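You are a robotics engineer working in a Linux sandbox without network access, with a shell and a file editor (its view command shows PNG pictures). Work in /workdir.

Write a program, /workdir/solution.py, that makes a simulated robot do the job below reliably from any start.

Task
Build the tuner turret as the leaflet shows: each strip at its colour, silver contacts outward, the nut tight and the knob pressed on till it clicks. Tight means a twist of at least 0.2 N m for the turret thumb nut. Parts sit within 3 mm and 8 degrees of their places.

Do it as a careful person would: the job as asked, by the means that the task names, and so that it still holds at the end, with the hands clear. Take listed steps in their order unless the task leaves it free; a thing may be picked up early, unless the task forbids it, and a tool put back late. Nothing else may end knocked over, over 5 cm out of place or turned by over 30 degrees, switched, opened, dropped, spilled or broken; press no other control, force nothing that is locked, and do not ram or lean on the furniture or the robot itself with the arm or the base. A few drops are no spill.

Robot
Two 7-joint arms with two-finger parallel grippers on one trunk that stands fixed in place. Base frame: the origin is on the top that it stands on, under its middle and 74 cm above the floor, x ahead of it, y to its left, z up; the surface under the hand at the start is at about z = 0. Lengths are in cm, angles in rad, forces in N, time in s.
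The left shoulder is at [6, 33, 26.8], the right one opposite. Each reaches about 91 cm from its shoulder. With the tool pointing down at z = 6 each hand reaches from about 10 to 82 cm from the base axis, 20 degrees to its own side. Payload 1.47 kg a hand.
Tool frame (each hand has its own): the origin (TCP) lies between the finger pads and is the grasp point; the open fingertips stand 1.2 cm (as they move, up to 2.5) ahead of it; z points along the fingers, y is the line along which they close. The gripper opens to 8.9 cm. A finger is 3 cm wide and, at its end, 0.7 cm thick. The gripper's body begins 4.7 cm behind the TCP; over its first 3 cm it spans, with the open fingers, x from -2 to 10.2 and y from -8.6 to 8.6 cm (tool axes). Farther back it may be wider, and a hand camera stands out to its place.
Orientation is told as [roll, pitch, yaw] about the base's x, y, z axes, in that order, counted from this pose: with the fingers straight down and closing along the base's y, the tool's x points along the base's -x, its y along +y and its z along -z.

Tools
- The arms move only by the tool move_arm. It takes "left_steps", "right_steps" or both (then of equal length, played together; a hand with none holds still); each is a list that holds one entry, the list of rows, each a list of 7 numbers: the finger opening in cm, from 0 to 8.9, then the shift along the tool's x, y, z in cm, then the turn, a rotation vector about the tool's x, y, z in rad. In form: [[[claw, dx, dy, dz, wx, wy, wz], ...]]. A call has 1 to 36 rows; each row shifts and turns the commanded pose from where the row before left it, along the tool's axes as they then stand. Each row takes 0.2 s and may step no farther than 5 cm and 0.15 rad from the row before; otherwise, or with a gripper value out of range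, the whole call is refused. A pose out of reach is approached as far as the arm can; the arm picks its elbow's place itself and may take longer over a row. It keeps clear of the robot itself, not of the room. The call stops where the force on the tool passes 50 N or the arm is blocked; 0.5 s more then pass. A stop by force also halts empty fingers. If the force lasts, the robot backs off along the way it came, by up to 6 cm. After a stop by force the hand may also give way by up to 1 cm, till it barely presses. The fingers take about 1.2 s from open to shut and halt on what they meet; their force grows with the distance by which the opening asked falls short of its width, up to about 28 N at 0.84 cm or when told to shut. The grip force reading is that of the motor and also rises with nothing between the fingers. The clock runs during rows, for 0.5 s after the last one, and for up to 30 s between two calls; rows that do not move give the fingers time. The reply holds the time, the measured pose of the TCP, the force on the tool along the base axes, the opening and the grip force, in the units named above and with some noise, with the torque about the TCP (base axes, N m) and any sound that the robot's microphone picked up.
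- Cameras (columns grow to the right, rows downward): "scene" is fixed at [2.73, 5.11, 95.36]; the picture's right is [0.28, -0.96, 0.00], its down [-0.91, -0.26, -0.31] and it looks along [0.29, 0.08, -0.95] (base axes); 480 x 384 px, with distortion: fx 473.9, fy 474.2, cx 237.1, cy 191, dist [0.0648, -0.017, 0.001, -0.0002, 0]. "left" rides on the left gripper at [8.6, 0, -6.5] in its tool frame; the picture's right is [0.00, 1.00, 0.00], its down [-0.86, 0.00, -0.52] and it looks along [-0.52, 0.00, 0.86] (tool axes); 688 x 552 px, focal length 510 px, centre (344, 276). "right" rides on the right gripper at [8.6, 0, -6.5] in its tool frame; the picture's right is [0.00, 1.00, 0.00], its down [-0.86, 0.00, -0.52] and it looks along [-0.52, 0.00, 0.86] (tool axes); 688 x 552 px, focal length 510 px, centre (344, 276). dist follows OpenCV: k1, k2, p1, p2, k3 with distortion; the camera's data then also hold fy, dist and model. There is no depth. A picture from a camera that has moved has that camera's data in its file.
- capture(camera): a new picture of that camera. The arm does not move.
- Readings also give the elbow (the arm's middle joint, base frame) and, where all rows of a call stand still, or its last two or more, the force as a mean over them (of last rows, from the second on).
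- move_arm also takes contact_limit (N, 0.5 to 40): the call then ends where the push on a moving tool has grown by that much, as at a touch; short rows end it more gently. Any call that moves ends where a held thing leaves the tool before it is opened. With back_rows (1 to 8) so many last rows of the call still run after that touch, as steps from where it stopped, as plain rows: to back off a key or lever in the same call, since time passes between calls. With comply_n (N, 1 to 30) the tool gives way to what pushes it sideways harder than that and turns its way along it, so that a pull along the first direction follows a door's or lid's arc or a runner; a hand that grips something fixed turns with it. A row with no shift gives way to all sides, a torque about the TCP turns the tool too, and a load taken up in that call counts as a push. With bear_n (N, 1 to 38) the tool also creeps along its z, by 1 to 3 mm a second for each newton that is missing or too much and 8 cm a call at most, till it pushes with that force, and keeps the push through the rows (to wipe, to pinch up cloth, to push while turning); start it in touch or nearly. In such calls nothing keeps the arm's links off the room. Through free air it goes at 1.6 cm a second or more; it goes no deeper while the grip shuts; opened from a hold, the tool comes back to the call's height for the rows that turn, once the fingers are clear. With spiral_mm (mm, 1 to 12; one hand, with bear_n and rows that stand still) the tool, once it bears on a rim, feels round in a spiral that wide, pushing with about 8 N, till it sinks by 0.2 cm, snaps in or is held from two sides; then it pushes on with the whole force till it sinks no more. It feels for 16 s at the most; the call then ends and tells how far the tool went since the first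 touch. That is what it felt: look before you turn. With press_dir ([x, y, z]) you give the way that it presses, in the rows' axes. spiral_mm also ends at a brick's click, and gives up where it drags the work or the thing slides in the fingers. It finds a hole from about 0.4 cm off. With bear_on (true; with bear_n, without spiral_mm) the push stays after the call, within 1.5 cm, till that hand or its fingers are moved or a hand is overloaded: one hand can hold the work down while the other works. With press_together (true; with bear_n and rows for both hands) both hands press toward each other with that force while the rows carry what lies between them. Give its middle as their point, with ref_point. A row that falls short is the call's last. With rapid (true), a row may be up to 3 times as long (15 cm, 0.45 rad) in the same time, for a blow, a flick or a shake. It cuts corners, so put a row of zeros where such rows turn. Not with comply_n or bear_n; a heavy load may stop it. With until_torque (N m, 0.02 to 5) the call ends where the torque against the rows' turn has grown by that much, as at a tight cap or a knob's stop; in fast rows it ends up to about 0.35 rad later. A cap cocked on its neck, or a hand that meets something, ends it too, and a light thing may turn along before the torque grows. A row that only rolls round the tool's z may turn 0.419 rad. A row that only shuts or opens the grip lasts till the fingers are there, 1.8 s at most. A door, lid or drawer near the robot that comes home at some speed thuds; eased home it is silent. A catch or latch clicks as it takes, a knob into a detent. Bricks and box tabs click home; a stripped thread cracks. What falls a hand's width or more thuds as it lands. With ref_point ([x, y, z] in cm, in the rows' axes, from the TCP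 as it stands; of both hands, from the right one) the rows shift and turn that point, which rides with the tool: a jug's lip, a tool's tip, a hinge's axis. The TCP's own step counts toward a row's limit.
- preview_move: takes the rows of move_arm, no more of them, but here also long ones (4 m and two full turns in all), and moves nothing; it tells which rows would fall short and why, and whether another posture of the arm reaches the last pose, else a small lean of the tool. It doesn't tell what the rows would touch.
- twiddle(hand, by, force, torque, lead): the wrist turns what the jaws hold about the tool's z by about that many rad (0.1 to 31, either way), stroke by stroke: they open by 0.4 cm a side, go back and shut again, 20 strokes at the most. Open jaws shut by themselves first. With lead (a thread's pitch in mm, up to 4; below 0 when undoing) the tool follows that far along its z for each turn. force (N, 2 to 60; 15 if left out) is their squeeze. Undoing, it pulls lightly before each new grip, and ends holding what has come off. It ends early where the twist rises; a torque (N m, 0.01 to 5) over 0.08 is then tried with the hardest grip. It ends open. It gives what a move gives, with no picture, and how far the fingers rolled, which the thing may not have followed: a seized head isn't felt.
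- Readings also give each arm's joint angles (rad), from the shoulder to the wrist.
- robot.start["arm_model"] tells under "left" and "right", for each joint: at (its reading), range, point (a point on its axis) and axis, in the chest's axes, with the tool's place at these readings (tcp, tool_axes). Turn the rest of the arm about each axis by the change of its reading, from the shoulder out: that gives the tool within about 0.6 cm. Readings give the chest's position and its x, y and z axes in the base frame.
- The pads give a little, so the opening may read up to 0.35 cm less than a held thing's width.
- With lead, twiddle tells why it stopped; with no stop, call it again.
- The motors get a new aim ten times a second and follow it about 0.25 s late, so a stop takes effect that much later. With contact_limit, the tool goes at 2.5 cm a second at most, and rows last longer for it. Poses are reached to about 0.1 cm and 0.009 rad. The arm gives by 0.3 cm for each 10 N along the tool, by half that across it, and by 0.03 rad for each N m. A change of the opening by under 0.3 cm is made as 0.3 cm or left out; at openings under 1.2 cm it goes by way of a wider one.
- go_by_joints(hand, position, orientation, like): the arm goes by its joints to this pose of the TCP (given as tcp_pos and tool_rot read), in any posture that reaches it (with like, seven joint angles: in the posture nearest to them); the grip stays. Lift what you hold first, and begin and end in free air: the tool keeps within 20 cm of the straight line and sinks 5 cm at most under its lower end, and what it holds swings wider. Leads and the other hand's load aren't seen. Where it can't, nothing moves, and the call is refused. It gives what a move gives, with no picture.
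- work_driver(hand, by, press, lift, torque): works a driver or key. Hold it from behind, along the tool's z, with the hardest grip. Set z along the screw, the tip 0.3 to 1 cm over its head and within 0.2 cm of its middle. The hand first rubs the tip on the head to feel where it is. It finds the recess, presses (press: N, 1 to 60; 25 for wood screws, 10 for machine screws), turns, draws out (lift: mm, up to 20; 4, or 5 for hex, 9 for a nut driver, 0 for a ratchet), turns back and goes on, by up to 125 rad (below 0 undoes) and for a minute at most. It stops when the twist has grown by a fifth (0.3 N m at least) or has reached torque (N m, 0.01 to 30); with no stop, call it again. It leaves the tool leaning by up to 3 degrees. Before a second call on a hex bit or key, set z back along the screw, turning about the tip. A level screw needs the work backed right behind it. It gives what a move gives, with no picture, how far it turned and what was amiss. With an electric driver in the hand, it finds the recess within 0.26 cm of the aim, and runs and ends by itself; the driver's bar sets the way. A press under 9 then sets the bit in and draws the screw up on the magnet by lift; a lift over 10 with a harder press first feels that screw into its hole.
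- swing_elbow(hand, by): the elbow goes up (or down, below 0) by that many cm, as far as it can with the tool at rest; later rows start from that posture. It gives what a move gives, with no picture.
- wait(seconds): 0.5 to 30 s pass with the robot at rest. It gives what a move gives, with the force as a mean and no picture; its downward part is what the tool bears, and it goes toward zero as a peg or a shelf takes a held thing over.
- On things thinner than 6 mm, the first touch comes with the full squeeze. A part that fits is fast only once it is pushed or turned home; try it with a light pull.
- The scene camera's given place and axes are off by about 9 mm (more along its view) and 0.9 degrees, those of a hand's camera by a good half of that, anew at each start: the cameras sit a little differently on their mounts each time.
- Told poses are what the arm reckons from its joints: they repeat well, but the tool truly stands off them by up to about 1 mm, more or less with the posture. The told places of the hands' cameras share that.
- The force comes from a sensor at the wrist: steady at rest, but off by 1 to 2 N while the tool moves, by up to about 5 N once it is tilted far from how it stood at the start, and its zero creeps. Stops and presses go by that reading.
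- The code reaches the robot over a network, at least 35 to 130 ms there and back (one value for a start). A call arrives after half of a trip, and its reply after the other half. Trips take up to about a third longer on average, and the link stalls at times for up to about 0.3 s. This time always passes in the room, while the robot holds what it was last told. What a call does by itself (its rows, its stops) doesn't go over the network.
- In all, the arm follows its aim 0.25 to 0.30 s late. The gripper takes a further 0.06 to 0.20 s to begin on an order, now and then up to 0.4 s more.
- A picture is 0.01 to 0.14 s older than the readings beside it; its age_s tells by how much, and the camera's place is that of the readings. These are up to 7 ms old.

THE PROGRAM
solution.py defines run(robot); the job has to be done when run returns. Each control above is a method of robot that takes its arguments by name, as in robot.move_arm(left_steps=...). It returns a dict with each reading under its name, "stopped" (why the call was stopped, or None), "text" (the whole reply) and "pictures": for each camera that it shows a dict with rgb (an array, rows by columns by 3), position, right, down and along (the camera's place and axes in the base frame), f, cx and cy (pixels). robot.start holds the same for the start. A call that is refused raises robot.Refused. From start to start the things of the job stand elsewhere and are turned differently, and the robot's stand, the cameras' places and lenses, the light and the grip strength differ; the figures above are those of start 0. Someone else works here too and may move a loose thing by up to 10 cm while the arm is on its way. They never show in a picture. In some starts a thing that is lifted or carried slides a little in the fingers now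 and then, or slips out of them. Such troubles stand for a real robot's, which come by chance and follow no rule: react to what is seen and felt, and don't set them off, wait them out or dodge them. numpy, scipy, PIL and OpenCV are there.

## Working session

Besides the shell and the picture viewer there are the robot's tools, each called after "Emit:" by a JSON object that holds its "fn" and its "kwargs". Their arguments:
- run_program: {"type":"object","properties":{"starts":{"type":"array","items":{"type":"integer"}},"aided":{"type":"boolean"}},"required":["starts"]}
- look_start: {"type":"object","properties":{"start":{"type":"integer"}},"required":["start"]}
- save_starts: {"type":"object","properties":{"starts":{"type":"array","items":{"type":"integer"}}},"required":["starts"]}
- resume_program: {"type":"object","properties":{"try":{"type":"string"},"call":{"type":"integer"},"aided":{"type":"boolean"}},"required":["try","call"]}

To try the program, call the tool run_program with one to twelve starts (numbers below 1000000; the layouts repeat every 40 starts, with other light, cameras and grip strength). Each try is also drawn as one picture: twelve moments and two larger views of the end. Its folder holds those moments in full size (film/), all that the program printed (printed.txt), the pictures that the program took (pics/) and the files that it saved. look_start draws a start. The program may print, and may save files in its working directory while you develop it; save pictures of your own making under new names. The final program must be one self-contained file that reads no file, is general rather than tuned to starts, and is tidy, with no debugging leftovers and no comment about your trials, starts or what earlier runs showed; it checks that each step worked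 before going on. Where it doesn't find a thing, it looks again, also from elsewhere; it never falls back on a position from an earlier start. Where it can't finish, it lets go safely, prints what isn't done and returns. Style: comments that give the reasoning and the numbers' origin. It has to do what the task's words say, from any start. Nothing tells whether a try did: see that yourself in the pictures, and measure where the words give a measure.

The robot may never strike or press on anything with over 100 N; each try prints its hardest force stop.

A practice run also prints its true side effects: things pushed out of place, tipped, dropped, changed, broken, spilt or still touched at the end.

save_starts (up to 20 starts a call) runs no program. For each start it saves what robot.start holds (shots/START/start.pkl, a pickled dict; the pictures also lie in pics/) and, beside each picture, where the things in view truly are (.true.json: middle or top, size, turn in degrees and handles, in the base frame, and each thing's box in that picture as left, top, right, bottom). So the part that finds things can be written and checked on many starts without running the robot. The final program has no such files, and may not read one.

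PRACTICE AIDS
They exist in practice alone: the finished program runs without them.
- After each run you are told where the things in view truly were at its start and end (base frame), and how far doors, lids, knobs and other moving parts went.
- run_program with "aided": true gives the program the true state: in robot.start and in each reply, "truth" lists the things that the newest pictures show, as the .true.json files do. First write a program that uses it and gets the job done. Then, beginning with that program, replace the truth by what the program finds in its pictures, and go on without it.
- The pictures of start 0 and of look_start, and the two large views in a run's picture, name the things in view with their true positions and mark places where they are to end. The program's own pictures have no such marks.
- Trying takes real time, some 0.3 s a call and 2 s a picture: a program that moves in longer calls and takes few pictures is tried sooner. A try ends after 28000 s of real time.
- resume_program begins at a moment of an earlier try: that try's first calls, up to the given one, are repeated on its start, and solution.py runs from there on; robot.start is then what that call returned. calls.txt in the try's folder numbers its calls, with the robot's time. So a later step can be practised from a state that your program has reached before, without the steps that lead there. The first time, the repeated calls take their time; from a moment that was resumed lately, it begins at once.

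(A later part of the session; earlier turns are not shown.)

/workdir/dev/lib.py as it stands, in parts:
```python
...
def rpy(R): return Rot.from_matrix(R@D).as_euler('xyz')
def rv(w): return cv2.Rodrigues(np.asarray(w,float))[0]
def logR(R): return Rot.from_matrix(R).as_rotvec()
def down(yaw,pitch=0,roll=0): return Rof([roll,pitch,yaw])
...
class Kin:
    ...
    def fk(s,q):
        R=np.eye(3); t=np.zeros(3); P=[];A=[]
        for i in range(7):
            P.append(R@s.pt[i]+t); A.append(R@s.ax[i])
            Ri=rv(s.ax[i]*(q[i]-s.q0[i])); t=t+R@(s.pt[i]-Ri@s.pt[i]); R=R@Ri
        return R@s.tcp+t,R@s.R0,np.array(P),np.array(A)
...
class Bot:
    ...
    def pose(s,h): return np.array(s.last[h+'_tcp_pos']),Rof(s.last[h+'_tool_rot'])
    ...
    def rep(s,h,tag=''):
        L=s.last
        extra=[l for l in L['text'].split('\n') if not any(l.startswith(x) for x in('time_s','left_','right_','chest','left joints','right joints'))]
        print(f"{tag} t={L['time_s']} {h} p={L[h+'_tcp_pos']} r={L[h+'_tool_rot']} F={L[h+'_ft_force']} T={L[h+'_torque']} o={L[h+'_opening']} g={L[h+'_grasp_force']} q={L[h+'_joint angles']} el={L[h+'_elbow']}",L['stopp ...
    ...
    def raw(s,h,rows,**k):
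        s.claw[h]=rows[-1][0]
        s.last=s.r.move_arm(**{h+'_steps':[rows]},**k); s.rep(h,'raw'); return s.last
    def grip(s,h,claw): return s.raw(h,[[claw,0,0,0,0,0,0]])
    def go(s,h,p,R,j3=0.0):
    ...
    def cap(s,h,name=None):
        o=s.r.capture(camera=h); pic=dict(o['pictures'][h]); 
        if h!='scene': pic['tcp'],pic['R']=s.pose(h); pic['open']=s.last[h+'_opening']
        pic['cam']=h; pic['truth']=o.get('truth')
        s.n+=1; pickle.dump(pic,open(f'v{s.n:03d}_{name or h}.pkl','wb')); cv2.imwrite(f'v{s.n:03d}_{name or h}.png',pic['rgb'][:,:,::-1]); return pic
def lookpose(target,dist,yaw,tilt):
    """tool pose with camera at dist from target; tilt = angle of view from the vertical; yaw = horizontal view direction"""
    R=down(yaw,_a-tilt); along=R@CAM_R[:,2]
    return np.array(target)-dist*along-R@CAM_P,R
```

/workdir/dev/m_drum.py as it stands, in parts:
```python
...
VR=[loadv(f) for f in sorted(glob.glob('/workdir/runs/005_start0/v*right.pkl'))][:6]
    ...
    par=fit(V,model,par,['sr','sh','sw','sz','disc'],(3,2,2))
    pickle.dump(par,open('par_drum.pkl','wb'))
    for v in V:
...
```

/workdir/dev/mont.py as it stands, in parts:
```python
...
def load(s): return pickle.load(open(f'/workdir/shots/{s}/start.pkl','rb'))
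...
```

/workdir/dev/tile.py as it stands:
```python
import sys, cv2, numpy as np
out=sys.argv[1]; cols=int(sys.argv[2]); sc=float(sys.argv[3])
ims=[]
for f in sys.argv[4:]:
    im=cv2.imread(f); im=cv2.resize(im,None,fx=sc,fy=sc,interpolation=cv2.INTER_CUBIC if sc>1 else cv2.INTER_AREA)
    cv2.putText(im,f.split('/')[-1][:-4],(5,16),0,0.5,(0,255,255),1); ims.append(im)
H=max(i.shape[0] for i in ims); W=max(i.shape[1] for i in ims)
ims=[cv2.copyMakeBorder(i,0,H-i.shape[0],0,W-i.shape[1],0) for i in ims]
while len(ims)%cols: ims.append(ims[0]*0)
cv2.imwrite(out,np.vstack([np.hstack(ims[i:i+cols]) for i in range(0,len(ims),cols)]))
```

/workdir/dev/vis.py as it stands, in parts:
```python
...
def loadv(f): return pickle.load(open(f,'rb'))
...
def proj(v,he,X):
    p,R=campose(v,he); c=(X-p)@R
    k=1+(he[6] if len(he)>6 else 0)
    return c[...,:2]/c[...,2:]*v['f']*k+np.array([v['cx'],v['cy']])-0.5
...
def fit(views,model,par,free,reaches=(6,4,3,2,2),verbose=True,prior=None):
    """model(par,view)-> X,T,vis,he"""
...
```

View /workdir/runs/008_start3/film.png

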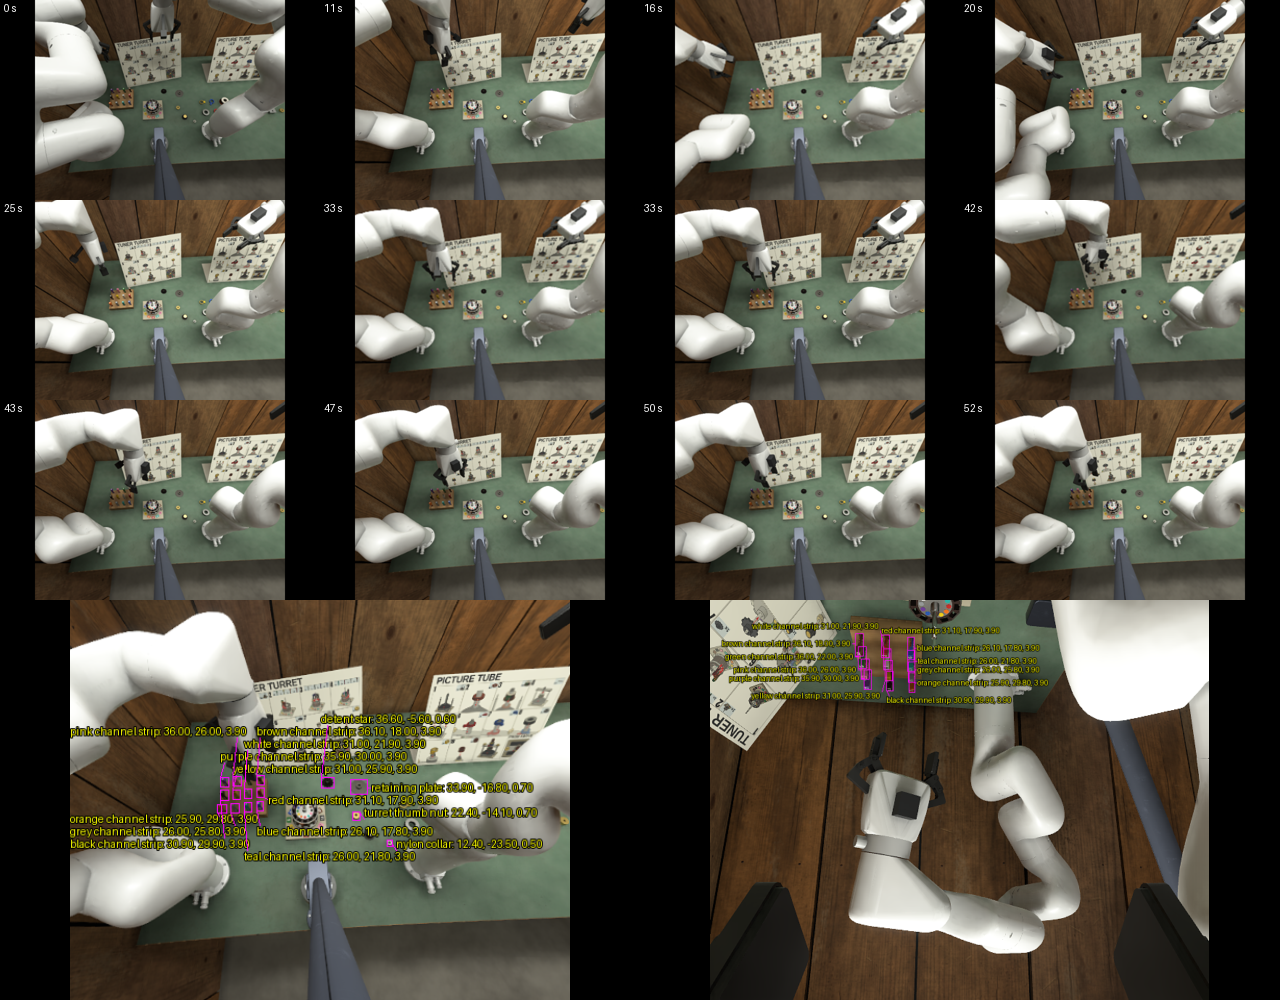

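```bash
cd /workdir; cat > solution.py <<'E'
import sys; sys.path.insert(0,'/workdir/dev')
from lib import *
def run(robot):
    b=Bot(robot); b.rep=lambda *a:print(b.last['stopped'],end=' ')
    rng=np.random.default_rng(1); k=b.kin['left']
    n=0
    views=[([14,30,40],70,1.6,1.57),([12,32,38],66,2.2,1.5),([14,33,36],66,1.75,1.1)]
    for vw in views:
      b.go('right',*lookpose(*vw)); m=0
      while m<12:
        q=np.array([rng.uniform(-1.6,1.6),rng.uniform(-1.0,0.3),rng.uniform(-1.5,1.5),rng.uniform(1.6,2.5),rng.uniform(-1.5,1.5),rng.uniform(0.6,2.0),rng.uniform(-2.8,2.8)])
        p,R,P,A=k.fk(q)
        if p[2]<28 or p[0]>36 or p[0]<15 or p[1]>55 or p[1]<8 or P[:,1].max()>55 or P[4:,2].min()<38: continue
        try: b.last=robot.go_by_joints(hand='left',position=list(map(float,p)),orientation=list(map(float,rpy(R))),like=list(map(float,q)))
        except robot.Refused: continue
        b.rep(); n+=1; m+=1
        b.grip('left',[8.9,3.0][n%2])
        for c in('scene','right'):
            pic=robot.capture(camera=c)['pictures'][c]
            pickle.dump((pic,b.q('left'),b.last['left_opening']),open(f'arm{n:02d}{c}.pkl','wb'))
E
```

```text
(no output)
```

Emit:
{"fn": "run_program", "kwargs": {"starts": [33]}}

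```text
start 33: the program ran to its end; ended at 212 s after 147 calls; force stops 0; side effects: none; picture: runs/009_start33/film.png
truly, at the start (base frame, cm): red channel strip middle [18.1, 48.0, 3.9], turned -109.0 degrees; orange channel strip middle [17.4, 61.0, 3.9], turned -109.0 degrees; yellow channel strip middle [20.8, 55.6, 3.9], turned -109.0 degrees; green channel strip middle [24.2, 50.1, 3.9], turned -109.0 degrees; blue channel strip middle [13.4, 49.7, 3.9], turned -109.0 degrees; purple channel strip middle [26.8, 57.7, 3.9], turned -109.0 degrees; grey channel strip middle [16.1, 57.2, 3.9], turned -109.0 degrees; white channel strip middle [19.5, 51.8, 3.9], turned -109.0 degrees; brown channel strip middle [22.9, 46.4, 3.9], turned -109.0 degrees; black channel strip middle [22.1, 59.3, 3.9], turned -109.0 degrees; pink channel strip middle [25.5, 53.9, 3.9], turned -109.0 degrees; teal channel strip middle [14.7, 53.4, 3.9], turned -109.0 degrees; retaining plate middle [34.8, 34.1, 0.7], turned 90.0 degrees; detent star middle [19.9, 16.8, 0.6], turned -95.0 degrees; turret thumb nut middle [13.9, 14.6, 0.7], turned 73.0 degrees; channel knob middle [27.3, 9.6, 1.0], turned -18.0 degrees
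truly, at the end (base frame, cm): red channel strip middle [18.1, 48.0, 3.9], turned -109.0 degrees; orange channel strip middle [17.4, 61.0, 3.9], turned -109.0 degrees; yellow channel strip middle [20.8, 55.6, 3.9], turned -109.0 degrees; green channel strip middle [24.2, 50.1, 3.9], turned -109.0 degrees; blue channel strip middle [13.4, 49.7, 3.9], turned -109.0 degrees; purple channel strip middle [26.8, 57.7, 3.9], turned -109.0 degrees; grey channel strip middle [16.1, 57.2, 3.9], turned -109.0 degrees; white channel strip middle [19.5, 51.8, 3.9], turned -109.0 degrees; brown channel strip middle [22.9, 46.4, 3.9], turned -109.0 degrees; black channel strip middle [22.1, 59.3, 3.9], turned -109.0 degrees; pink channel strip middle [25.5, 53.9, 3.9], turned -109.0 degrees; teal channel strip middle [14.7, 53.4, 3.9], turned -109.0 degrees; retaining plate middle [34.8, 34.1, 0.7], turned 90.0 degrees; detent star middle [19.9, 16.8, 0.6], turned -95.0 degrees; turret thumb nut middle [13.9, 14.6, 0.7], turned 73.0 degrees; channel knob middle [27.3, 9.6, 1.0], turned -18.0 degrees
None None None None None None None None None None None None None None None None None None None None None None None None None None None None None None None None None None None None None None None None None None None None None None None None None None None None None None None None None None None None None None None None None None None None None None None None None None None
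```

```bash
cd /workdir/dev; cat > carve.py <<'E'
from vis import *
from scipy import ndimage as ndi
st=loadv('/workdir/shots/33/start.pkl')
for h in('left','right'):
    k=Kin(st,h); p,R,P,A=k.fk(np.zeros(7)); print(h,np.round(P-P[0],2).tolist(),np.round(A,2).tolist(),p-P[0],R.round(2).tolist())
k=Kin(st,'left'); p0,R0,P0,A0=k.fk(np.zeros(7))
def frames(q):
    R=np.eye(3); t=np.zeros(3); out=[(R,t)]
    for i in range(7):
        Ri=rv(A0[i]*q[i]); t=t+R@(P0[i]-Ri@P0[i]); R=R@Ri; out.append((R,t))
    return out
def projany(v,X):
    R=np.array([v['right'],v['down'],v['along']]).T; c=(X-np.array(v['position']))@R
    u=c[...,:2]/np.maximum(c[...,2:],1e-3); r2=(u**2).sum(-1,keepdims=True); ok=(c[...,2]>1)&(r2[...,0]<2)
    if 'dist' in v: d=v['dist']; u=u*(1+d[0]*r2+d[1]*r2**2+d[4]*r2**3)
    return u*[v['f'],v.get('fy',v['f'])]+[v['cx']-.5,v['cy']-.5],ok
data=[]
for f in sorted(glob.glob('/workdir/runs/009_start33/arm*.pkl'))+sorted(glob.glob('/workdir/runs/008_start3/arm*right.pkl')):
    v,q,o=loadv(f); im=cv2.GaussianBlur(v['rgb'],(0,0),1).astype(float)+2
    white=np.median(im[im.sum(2)>np.percentile(im.sum(2),93)],0); im/=white/white.mean()
    bg=((im[...,0]/im[...,2]>1.55)|(im[...,1]/im[...,0]>1.17))&(im.sum(2)>45)
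    data.append((v,q,o,bg,'right' in f))
if __name__=='__main__':
  vox={}
  for L in range(8):
    c=P0[min(L,6)] if L else P0[0]-[0,0,14]
    if L==2: c=(P0[1]+P0[2])/2
    if L==4: c=(P0[3]+P0[4])/2
    if L==7: c=(P0[6]+p0)/2
    g=np.arange(-24,24.1,0.75); X=np.stack(np.meshgrid(g,g,g,indexing='ij'),-1).reshape(-1,3)+c
    cnt=np.zeros(len(X),int)
    for v,q,o,bg,r in data:
        if not r: continue
        R,t=frames(q)[L]; idx=np.nonzero(cnt<3)[0]; px,ok=projany(v,X[idx]@R.T+t); px=np.round(px).astype(int)
        ok&=(px[:,0]>=0)&(px[:,1]>=0)&(px[:,0]<bg.shape[1])&(px[:,1]<bg.shape[0])
        cnt[idx[ok]]+=bg[px[ok,1],px[ok,0]]
    vox[L]=X[cnt<3]-P0[0]
  pickle.dump(vox,open('vox.pkl','wb'))
  S=7; im=np.full((8*0+900,8*2*0+1500,3),255,np.uint8)
  for L in range(1,8):
    X=vox[L]; c=(X.max(0)+X.min(0))/2
    for j,ax in enumerate((0,1)):
        ox=130+((L-1)%4)*360+j*0; oy=0
    print(L,len(X),X.min(0),X.max(0))
E
python3 carve.py; python3 -c "import matplotlib" ; P=../runs/009_start33; python3 tile.py ../viz/a.png 4 0.6 $(ls $P/pics/*right.png | awk 'NR%5==2')
```

```text
left [[0.0, 0.0, 0.0], [0.0, 0.0, 0.0], [0.0, -0.0, 29.3], [5.25, 0.0, 29.3], [-2.5, -0.0, 63.54], [-2.5, -0.0, 63.54], [-10.1, 0.01, 73.24]] [[0.0, 0.0, -1.0], [-0.0, 1.0, 0.0], [0.0, 0.0, -1.0], [0.0, 1.0, -0.0], [0.0, -0.0, -1.0], [-0.0, 1.0, -0.0], [-0.0, -0.0, -1.0]] [-10.098   0.015  88.224] [[-1.0, 0.0, 0.0], [-0.0, -1.0, 0.0], [0.0, 0.0, 1.0]]
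right [[0.0, 0.0, 0.0], [0.0, 0.0, 0.0], [-0.0, 0.0, 29.3], [5.25, -0.01, 29.3], [-2.5, -0.0, 63.56], [-2.5, -0.0, 63.56], [-10.1, -0.01, 73.26]] [[0.0, 0.0, 1.0], [-0.0, 1.0, 0.0], [-0.0, -0.0, 1.0], [-0.0, 1.0, 0.0], [-0.0, -0.0, 1.0], [-0.0, 1.0, 0.0], [0.0, -0.0, 1.0]] [-10.106  -0.006  88.243] [[-1.0, -0.0, 0.0], [0.0, -1.0, -0.0], [0.0, -0.0, 1.0]]
1 10158 [-11.25 -12.   -24.  ] [ 6.75  6.   12.75]
2 11694 [-13.499 -12.001  -9.35 ] [15.751  9.749 34.15 ]
3 9258 [ -6.748 -23.997   5.298] [29.252 12.003 53.298]
4 14560 [-22.626 -24.     22.422] [25.374 16.5   70.422]
5 9352 [-26.503 -24.003  39.545] [15.497  8.997 87.545]
6 9312 [-34.105 -23.995  49.244] [13.895  9.005 97.244]
7 2958 [-19.851  -5.24   59.734] [-5.601  7.51  84.484]Traceback (most recent call last):
  File "<string>", line 1, in <module>
    import matplotlib
ModuleNotFoundError: No module named 'matplotlib'
```

View /workdir/viz/a.png

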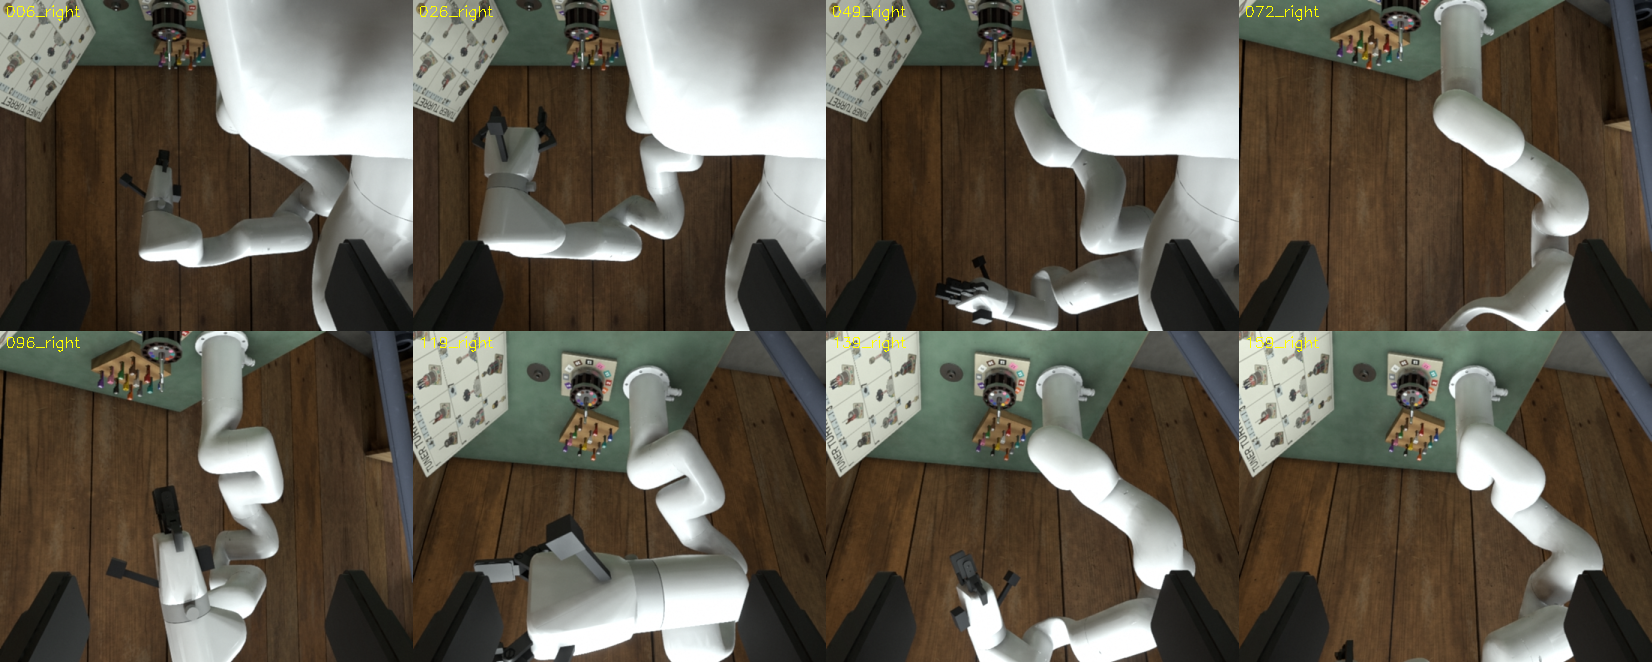

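```bash
cd /workdir/dev; cat > carve2.py <<'E'
from vis import *
from scipy import ndimage as ndi
vox=pickle.load(open('vox.pkl','rb'))
S=8; tiles=[]
CAPS=[(0,(0,0,-26),(0,0,-12),5.2),(1,(0,0,-12),(0,0,0),5.0),(1,(0,0,0),(0,-7,0),5.2),(2,(0,-9,0),(0,-9,10),5.0),(2,(0,-8,11),(0,0,13),5.0),(2,(0,0,13),(0,0,18),5.0),
(3,(0,0,18),(5.25,0,29.3),5),(3,(5.25,0,29.3),(5.25,8,29.3),5),(4,(5.25,10,29.3),(-1,9,38),4.5),(4,(-1,9,38),(-2.5,0,42),4.5),(4,(-2.5,0,42),(-2.5,0,48),4.5),(5,(-2.5,0,48),(-2.5,-4,63.5),4.5),(6,(-2.5,2,63.5),(-10.1,0,63.5),4.5),(6,(-10.1,0,61),(-10.1,0,73),4.2)]
for L in range(1,8):
    X=vox[L]; g=np.round((X-X.min(0))/0.75).astype(int); V=np.zeros(g.max(0)+1,bool); V[tuple(g.T)]=1
    V=ndi.binary_opening(V,iterations=2); X=X[V[tuple(g.T)]]
    cz=[0,-4,12,26,42,58,66,80][L]; col=[]
    for ax in(0,1):
        im=np.full((40*S,36*S,3),255,np.uint8); f=lambda p:(int((p[ax]+18+(8 if ax==0 and L>5 else 0))*S),int((cz+20-p[2])*S))
        H=np.zeros(im.shape[:2])
        for p in X:
            u,v=f(p); H[max(v-3,0):max(v+3,0),max(u-3,0):max(u+3,0)]+=1
        im[:]=np.clip(255-H*14-(H>0)*30,0,255)[...,None]
        for a in range(-30,31,5):
            for z in range(-30,100,5): cv2.circle(im,f((a,a,z)),2 if a==0 else 1,(255,0,0),-1)
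        for l,a,b,r in CAPS:
            if l==L:
                for t in np.linspace(0,1,3): cv2.circle(im,f(np.array(a)*(1-t)+np.array(b)*t),int(r*S),(0,0,255),1)
        cv2.putText(im,f'L{L} {"xy"[ax]} z0={cz}',(3,14),0,0.5,(0,0,0)); col.append(im)
    tiles.append(np.vstack(col))
cv2.imwrite('/workdir/viz/a.png',np.hstack(tiles))
E
python3 carve2.py
```

```text
(no output)
```

View /workdir/viz/a.png

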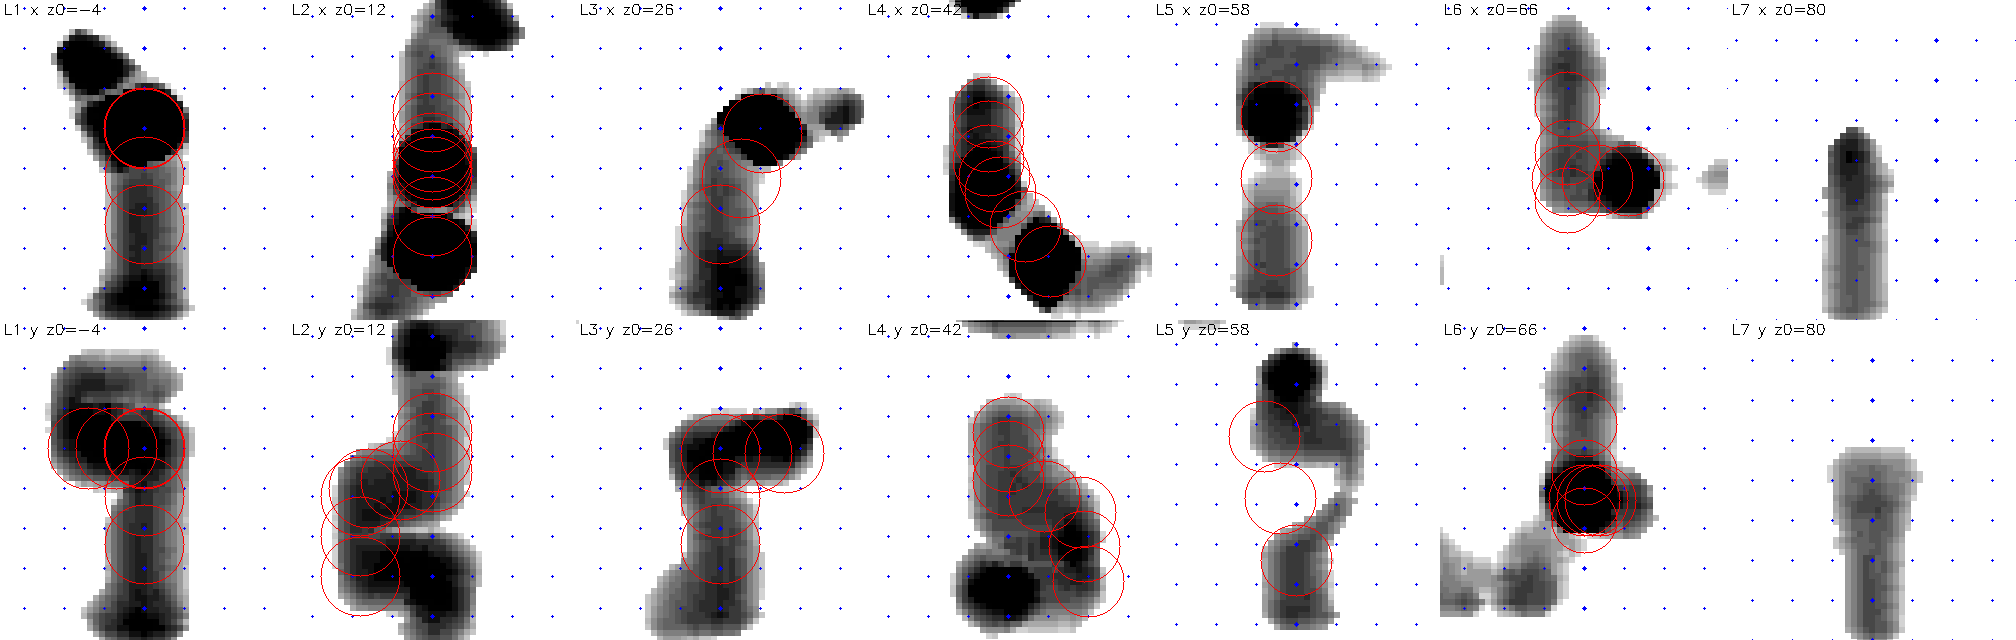

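```bash
cd /workdir; cat >> dev/lib.py <<'E'
class Bot2(Bot):
    """tracks the commanded pose"""
    def __init__(s,r):
        super().__init__(r); s.aim={h:Bot.pose(s,h) for h in('left','right')}; s.quiet=False
    def rep(s,h,tag=''):
        L=s.last
        extra=[l[:150] for l in L['text'].split('\n') if not any(l.startswith(x) for x in('time_s','left_','right_','chest','left joints','right joints','stopped','head','hardest','stops so'))]
        if not s.quiet or L['stopped'] or extra: print(f"{tag} t={L['time_s']} p={L[h+'_tcp_pos']} F={L[h+'_ft_force']} Tz={L[h+'_torque'][2]} o={L[h+'_opening']} g={L[h+'_grasp_force']}",(L['stopped'] or '')[:70],extra or '')
    def rows(s,h,p,R,claw,step=4.5,turn=0.14):
        p0,R0=s.aim[h]
        if R is None: R=R0
        p=np.array(p,float); w=logR(R0.T@R)
        n=int(max(1,np.ceil(np.linalg.norm(p-p0)/step),np.ceil(np.linalg.norm(w)/turn))); rows=[];Rc=R0
        for i in range(n):
            rows.append([claw,*(Rc.T@(p-p0)/n),*(w/n)]); Rc=Rc@rv(w/n)
        s.aim[h]=(p,R)
        return [list(map(float,x)) for x in rows]
    def move(s,h,*a,**k):
        o=super().move(h,*a,**k)
        if o['stopped'] or any(x in k for x in('bear_n','comply_n')): s.aim[h]=Bot.pose(s,h)
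        return o
    def sync(s,h): s.aim[h]=Bot.pose(s,h)
    def go(s,h,p,R,j3=0.0):
        q=s.quiet; s.quiet=True; ok=super().go(h,p,R,j3); s.quiet=q
        if ok: s.aim[h]=(np.array(p,float),R)
        return ok
    def up(s,h,dz,**k): return s.move(h,s.aim[h][0]+[0,0,dz],**k)
E
cat > solution.py <<'E'
import sys; sys.path.insert(0,'/workdir/dev')
from lib import *
def run(robot):
    b=Bot2(robot); h='left'
    b.go('right',[40,-33,35],down(0))
    C=np.array([27.07,8.02])
    S={5:(29.7,26.0),4:(26.8,31.7),6:(18.9,26.5),7:(33.1,33.2),8:(22.3,33.8),9:(25.1,28.1),10:(28.0,22.3),11:(28.5,35.3),12:(31.4,29.6)}
    for n,(dr,dt) in [(5,(0,0)),(4,(0.1,0)),(7,(0.2,0)),(9,(-0.15,0)),(10,(0,0.12)),(11,(0,0.22)),(12,(0.1,0.1))]:
        print('strip',n,dr,dt); b.quiet=True
        R=down(np.radians(-25)); xy=np.array(S[n])+[0.05,0.02]
        b.go(h,[*xy,19],R); b.move(h,[*xy,11],claw=2.8); b.move(h,[*xy,8.75],step=1); b.grip(h,0); b.move(h,[*xy,12.5],step=1); b.move(h,[*xy,26])
        a=np.pi-(n-2)*np.pi/6; e=np.array([np.cos(a),np.sin(a)]); t=np.array([-e[1],e[0]]); xy=C+e*(3.3+dr)+t*dt
        b.go(h,[*xy,26],down(a+np.pi)); b.move(h,[*xy,16.7]); b.quiet=False; b.cap(h)
        o=b.move(h,[*xy,15.2],step=0.15,contact_limit=6)
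        if o['stopped']:
            b.raw(h,[[0,0,0,0,0,0,0]]*3,bear_n=4,spiral_mm=3); b.sync(h); xy=b.aim[h][0][:2]
        o=b.move(h,[*xy,11.8],step=0.4,contact_limit=6,still=3)
        b.quiet=True; b.grip(h,2.2); b.up(h,5); b.cap(h); b.move(h,[*xy,24])
E
```

```text
(no output)
```

Emit:
{"fn": "run_program", "kwargs": {"starts": [0]}}

```text
start 0: the program ran to its end; ended at 174 s after 108 calls; force stops 0; side effects: none; picture: runs/010_start0/film.png
truly, at the start (base frame, cm): red channel strip middle [23.5, 24.4, 3.9], turned -115.0 degrees; orange channel strip middle [24.0, 37.4, 3.9], turned -115.0 degrees; yellow channel strip middle [26.8, 31.7, 3.9], turned -115.0 degrees; green channel strip middle [29.7, 26.0, 3.9], turned -115.0 degrees; blue channel strip middle [18.9, 26.5, 3.9], turned -115.0 degrees; purple channel strip middle [33.1, 33.2, 3.9], turned -115.0 degrees; grey channel strip middle [22.3, 33.8, 3.9], turned -115.0 degrees; white channel strip middle [25.1, 28.1, 3.9], turned -115.0 degrees; brown channel strip middle [28.0, 22.3, 3.9], turned -115.0 degrees; black channel strip middle [28.5, 35.3, 3.9], turned -115.0 degrees; pink channel strip middle [31.4, 29.6, 3.9], turned -115.0 degrees; teal channel strip middle [20.6, 30.2, 3.9], turned -115.0 degrees; retaining plate middle [42.8, 8.1, 0.7], turned 145.0 degrees; detent star middle [37.6, -10.2, 0.6], turned 19.0 degrees; nylon collar middle [27.4, -4.5, 0.5], turned -37.0 degrees; turret thumb nut middle [27.7, -12.3, 0.7], turned 65.0 degrees
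truly, at the end (base frame, cm): red channel strip middle [23.5, 24.4, 3.9], turned -115.0 degrees; orange channel strip middle [24.0, 37.4, 3.9], turned -115.0 degrees; yellow channel strip middle [25.4, 10.9, 6.2], turned -149.0 degrees; green channel strip middle [27.0, 11.3, 6.2], turned 180.0 degrees; blue channel strip middle [18.9, 26.5, 3.9], turned -115.0 degrees; purple channel strip middle [29.8, 9.6, 6.2], turned 120.0 degrees; grey channel strip middle [22.3, 33.8, 3.9], turned -115.0 degrees; white channel strip middle [29.9, 6.3, 6.2], turned 60.0 degrees; brown channel strip middle [28.0, 22.3, 3.9], turned -115.0 degrees; black channel strip middle [27.0, 4.7, 6.2], turned 0.0 degrees; pink channel strip middle [25.4, 5.1, 6.2], turned -30.0 degrees; teal channel strip middle [20.6, 30.2, 3.9], turned -115.0 degrees; retaining plate middle [42.8, 8.1, 0.7], turned 145.0 degrees; detent star middle [37.6, -10.2, 0.6], turned 19.0 degrees; nylon collar middle [27.4, -4.5, 0.5], turned -37.0 degrees; turret thumb nut middle [27.7, -12.3, 0.7], turned 65.0 degrees
8.6 p=[25.4, 10.84, 12.12] F=[-0.2, 0.2, 1.0] Tz=0.01 o=1.19 g=28.3 stopped in row 10 (left hand): the force on the tool changed by as muc 
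strip 7 0.2 0
move t=56.4 p=[30.04, 9.65, 15.93] F=[-0.4, 0.1, 0.0] Tz=0.01 o=1.19 g=27.9 stopped in row 8 (left hand): the force on the tool changed by as much 
raw t=65.0 p=[29.89, 9.61, 11.07] F=[-0.3, 0.2, 0.7] Tz=0.01 o=1.19 g=28.0 stopped in row 3 (left hand): it sank and bears again, or is held from ['the left tool went since the first touch: [-0.15, -0.08, -4.87]']
move t=66.6 p=[29.86, 9.63, 11.72] F=[-0.1, -0.2, -0.4] Tz=0.0 o=1.19 g=27.8  
strip 9 -0.15 0
move t=86.0 p=[29.88, 6.35, 15.29] F=[0.9, -2.5, 1.2] Tz=-0.02 o=1.19 g=27.4  
move t=88.9 p=[29.87, 6.33, 11.91] F=[2.8, -2.5, 1.1] Tz=-0.01 o=1.19 g=27.6  
strip 10 0 0.12
move t=97.8 p=[28.16, 22.48, 18.16] F=[-0.1, 0.0, -0.1] Tz=-0.01 o=2.81 g=0.0 stopped in row 2 (left hand): the arm was blocked; the commanded pose  ['the left forearm leant on something, up to 34 N']
move t=98.7 p=[28.28, 22.56, 17.68] F=[0.0, -0.2, 0.1] Tz=0.01 o=2.81 g=0.1 stopped in row 3 (left hand): the arm was blocked (forearm on somethin ['the left forearm leant on something, up to 33 N']
raw t=99.9 p=[28.31, 22.58, 17.69] F=[0.0, -0.1, 0.0] Tz=0.01 o=0.0 g=22.5  ['the left forearm leant on something, up to 31 N']
move t=100.8 p=[28.42, 22.74, 17.41] F=[-0.1, -0.3, 0.1] Tz=0.0 o=0.0 g=22.5 stopped in row 2 (left hand): the arm was blocked (forearm on somethin ['the left forearm leant on something, up to 37 N']
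move t=102.4 p=[28.43, 22.95, 17.48] F=[-0.2, -0.3, 0.0] Tz=0.01 o=0.0 g=22.3 stopped in row 2 (left hand): the arm was blocked (forearm on somethin ['the left forearm leant on something, up to 43 N']
move t=110.2 p=[28.85, 5.23, 15.22] F=[-0.1, -0.2, 0.0] Tz=0.0 o=0.0 g=22.7  
move t=113.2 p=[28.79, 5.23, 11.82] F=[-0.4, 0.1, 2.1] Tz=0.0 o=0.0 g=22.5  
strip 11 0 0.22
move t=134.1 p=[27.33, 4.7, 16.23] F=[-0.4, 0.1, 0.5] Tz=0.0 o=1.19 g=27.6 stopped in row 6 (left hand): the force on the tool changed by as much 
raw t=143.7 p=[27.11, 4.73, 11.01] F=[-1.5, -0.1, 4.2] Tz=0.01 o=1.19 g=28.3  ['the left tool went since the first touch: [-0.25, 0.04, -5.2]']
move t=145.3 p=[27.08, 4.75, 11.64] F=[0.1, -0.6, -0.6] Tz=0.0 o=1.19 g=27.9  
strip 12 0.1 0.1
move t=168.2 p=[25.41, 5.03, 15.23] F=[-1.5, 2.4, 1.2] Tz=0.0 o=1.19 g=28.0  
move t=170.8 p=[25.42, 5.07, 12.14] F=[-0.7, 0.8, 0.4] Tz=-0.01 o=1.19 g=27.8 stopped in row 10 (left hand): the force on the tool changed by as muc
```

```bash
cd /workdir/dev; python3 - <<'E'
from m_drum import *
par=pickle.load(open('par_drum.pkl','rb'))
par.update({'g%d'%i:0 for i in range(7)})
V=VR[:2]
# start from the red dot's pixel
from scipy.optimize import least_squares
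def r(x):
    he=np.r_[x,0]; o=[]
    for v,pts in ((V[1],[(0,(377/.95,142/.95)),(9,(316/.95,106/.95)),(7,(260/.95,124/.95)),(2,(345/.95,166/.95))]),):
        for k,px in pts:
            a=np.pi-k*np.pi/6; o+=list(proj(v,he,np.array([27.07+2.2*np.cos(a),8.02+2.2*np.sin(a),7.9]))-px)
    return np.r_[o,x[:3]/.3,x[3:]/.006]
x=least_squares(r,np.zeros(6)).x; par.update({'g%d'%i:x[i] for i in range(6)})
par=fit(V,model,par,['g%d'%i for i in range(6)],(8,5,3,2)); he=np.array([par['g%d'%i] for i in range(7)])
v=V[1]; S=80
xs=27.07+np.arange(-1.5,1.5,1/S); zs=np.arange(17,7.5,-1/S)
X=np.stack([*np.meshgrid(xs,zs)],-1); X=np.stack([X[...,0],0*X[...,0]+8.02,X[...,1]],-1)
px=proj(v,he,X).astype(np.float32); im=cv2.remap(v['rgb'][:,:,::-1],px[...,0],px[...,1],cv2.INTER_CUBIC)
for z in np.arange(8,17,.5): y=int((17-z)*S); cv2.line(im,(0,y),(70,y),(0,255,0)); cv2.putText(im,str(z),(0,y-2),0,.4,(0,255,255))
for x in np.arange(-1,1.1,.5): cv2.line(im,(int((x+1.5)*S),0),(int((x+1.5)*S),50),(0,255,0))
cv2.imwrite('../viz/a.png',im)
E
cd ..; cat > solution.py <<'E'
import sys; sys.path.insert(0,'/workdir/dev')
from lib import *
def run(robot):
    b=Bot2(robot); h='right'
    robot.go_by_joints(hand='left',position=[35,38,65],orientation=[0,-1.2,0],like=[-0.2,-0.2,0.2,1.2,0,1,2.8])
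    C=np.array([27.0,8.0])
    R=down(np.pi/2)
    def pick(xy,tip,w):
        b.quiet=True
        b.go(h,[*xy,22],R); b.move(h,[*xy,7],claw=w+1.6); b.cap(h); b.move(h,[*xy,tip+2.5],step=1); b.quiet=False; b.grip(h,0); b.quiet=True; b.up(h,2,step=1); b.move(h,[*xy,23]); 
        b.go(h,[*C,23],R); b.move(h,[*C,16.7+tip+2.5]); b.cap(h); b.quiet=False
    for name,xy,tip,w,seat in[('plate',(42.8,8.1),0.45,2.0,9.65),('star',(37.6,-10.2),0.45,1.8,11.05),('collar',(27.4,-4.5),0.2,1.6,12.25)]:
        print(name); pick(xy,tip,w)
        o=b.move(h,[*C,14+tip+2.5],step=0.15,contact_limit=5)
        o=b.move(h,[*C,seat-0.5+tip+2.5],step=0.25,contact_limit=5)
        b.quiet=True; b.grip(h,w+1.2); b.move(h,[*C,21],step=2); b.cap(h)
    print('nut'); pick((27.7,-12.3),0.5,2.6)
    o=b.move(h,[*C,13+3],step=0.15,contact_limit=5)
    for i in range(4):
        o=b.last=robot.twiddle(hand=h,by=15,force=15,torque=0.3,lead=1.25); b.rep(h,'tw'); print(o['right_tool_rot'],o['right_joint angles'][-1])
    b.cap(h)
E
```

```text
n 572 med 0.36328339351797845 {'g0': 0.6783, 'g1': 0.1688, 'g2': 0.207, 'g3': -0.0068, 'g4': 0.0066, 'g5': -0.0139}
```

Emit:
{"fn": "run_program", "kwargs": {"starts": [0]}}

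```text
start 0: the program ran to its end; ended at 276 s after 62 calls; force stops 0; side effects: none; picture: runs/011_start0/film.png
truly, at the start (base frame, cm): red channel strip middle [23.5, 24.4, 3.9], turned -115.0 degrees; orange channel strip middle [24.0, 37.4, 3.9], turned -115.0 degrees; yellow channel strip middle [26.8, 31.7, 3.9], turned -115.0 degrees; green channel strip middle [29.7, 26.0, 3.9], turned -115.0 degrees; blue channel strip middle [18.9, 26.5, 3.9], turned -115.0 degrees; purple channel strip middle [33.1, 33.2, 3.9], turned -115.0 degrees; grey channel strip middle [22.3, 33.8, 3.9], turned -115.0 degrees; white channel strip middle [25.1, 28.1, 3.9], turned -115.0 degrees; brown channel strip middle [28.0, 22.3, 3.9], turned -115.0 degrees; black channel strip middle [28.5, 35.3, 3.9], turned -115.0 degrees; pink channel strip middle [31.4, 29.6, 3.9], turned -115.0 degrees; teal channel strip middle [20.6, 30.2, 3.9], turned -115.0 degrees; retaining plate middle [42.8, 8.1, 0.7], turned 145.0 degrees; detent star middle [37.6, -10.2, 0.6], turned 19.0 degrees; nylon collar middle [27.4, -4.5, 0.5], turned -37.0 degrees; turret thumb nut middle [27.7, -12.3, 0.7], turned 65.0 degrees
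truly, at the end (base frame, cm): red channel strip middle [23.5, 24.4, 3.9], turned -115.0 degrees; orange channel strip middle [24.0, 37.4, 3.9], turned -115.0 degrees; yellow channel strip middle [26.8, 31.7, 3.9], turned -115.0 degrees; green channel strip middle [29.7, 26.0, 3.9], turned -115.0 degrees; blue channel strip middle [18.9, 26.5, 3.9], turned -115.0 degrees; purple channel strip middle [33.1, 33.2, 3.9], turned -115.0 degrees; grey channel strip middle [22.3, 33.8, 3.9], turned -115.0 degrees; white channel strip middle [25.1, 28.1, 3.9], turned -115.0 degrees; brown channel strip middle [28.0, 22.3, 3.9], turned -115.0 degrees; black channel strip middle [28.5, 35.3, 3.9], turned -115.0 degrees; pink channel strip middle [31.4, 29.6, 3.9], turned -115.0 degrees; teal channel strip middle [20.6, 30.2, 3.9], turned -115.0 degrees; retaining plate middle [27.0, 8.0, 10.4], turned 145.0 degrees; detent star middle [27.0, 8.0, 11.6], turned 22.0 degrees; nylon collar middle [27.1, 8.0, 12.7], turned -37.0 degrees; turret thumb nut middle [27.0, 8.0, 13.9], turned 44.0 degrees
plate
raw t=15.3 p=[42.79, 8.09, 2.97] F=[-0.2, -0.1, 0.2] Tz=0.0 o=2.15 g=28.3  
move t=25.8 p=[27.02, 8.01, 16.96] F=[-0.2, -0.1, -0.5] Tz=0.0 o=2.15 g=27.5  
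move t=30.5 p=[27.02, 8.02, 12.64] F=[-0.3, -0.1, 0.6] Tz=0.0 o=2.15 g=27.6 stopped in row 20 (right hand): the force on the tool changed by as mu 
star
raw t=39.2 p=[37.57, -10.18, 2.92] F=[0.1, 0.0, 0.3] Tz=0.0 o=1.85 g=27.9  
move t=49.7 p=[27.03, 7.95, 16.98] F=[0.0, 0.2, -0.4] Tz=0.0 o=1.85 g=27.6  
move t=53.2 p=[27.0, 8.04, 13.97] F=[0.1, -0.3, 0.5] Tz=0.0 o=1.85 g=27.5 stopped in row 14 (right hand): the force on the tool changed by as mu 
collar
raw t=61.6 p=[27.41, -4.47, 2.71] F=[0.1, -0.1, -0.1] Tz=0.0 o=1.55 g=28.2  
move t=71.9 p=[26.99, 7.96, 16.66] F=[-0.2, 0.0, 0.1] Tz=0.01 o=1.55 g=27.5  
move t=74.4 p=[27.02, 8.03, 14.97] F=[0.1, 0.0, 0.7] Tz=0.0 o=1.55 g=28.4 stopped in row 9 (right hand): the force on the tool changed by as muc 
nut
raw t=83.8 p=[27.72, -12.23, 2.99] F=[0.4, 0.0, 0.3] Tz=0.0 o=2.61 g=27.5  
move t=93.8 p=[27.01, 7.98, 16.98] F=[-0.2, 1.1, -0.2] Tz=0.02 o=2.61 g=28.0 stopped in row 20 (right hand): the force on the tool changed by as mu 
tw t=155.7 p=[27.05, 7.99, 16.6] F=[-0.1, 0.0, 0.0] Tz=0.0 o=3.89 g=0.0  ['fingers rolled: 14.992', 'strokes: 6']
[0.003, -0.007, 2.278] 1.97
tw t=216.5 p=[27.07, 7.96, 16.31] F=[-0.2, -0.1, 0.1] Tz=-0.01 o=3.89 g=0.1  ['fingers rolled: 14.992', 'strokes: 6']
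[-0.016, -0.016, 2.992] 1.243
tw t=263.3 p=[27.05, 8.0, 16.17] F=[-0.1, -0.1, 0.0] Tz=-0.01 o=3.83 g=0.1 the twist at the wrist rose to the torque asked for ['fingers rolled: 8.133', 'strokes: 5']
[-0.01, 0.016, -1.112] -0.927
tw t=275.6 p=[27.05, 8.01, 16.15] F=[0.2, -0.2, -0.2] Tz=0.0 o=3.89 g=0.1 the twist at the wrist rose to the torque asked for ['fingers rolled: 0.017', 'strokes: 2']
[-0.009, 0.016, -1.143] -0.894
```

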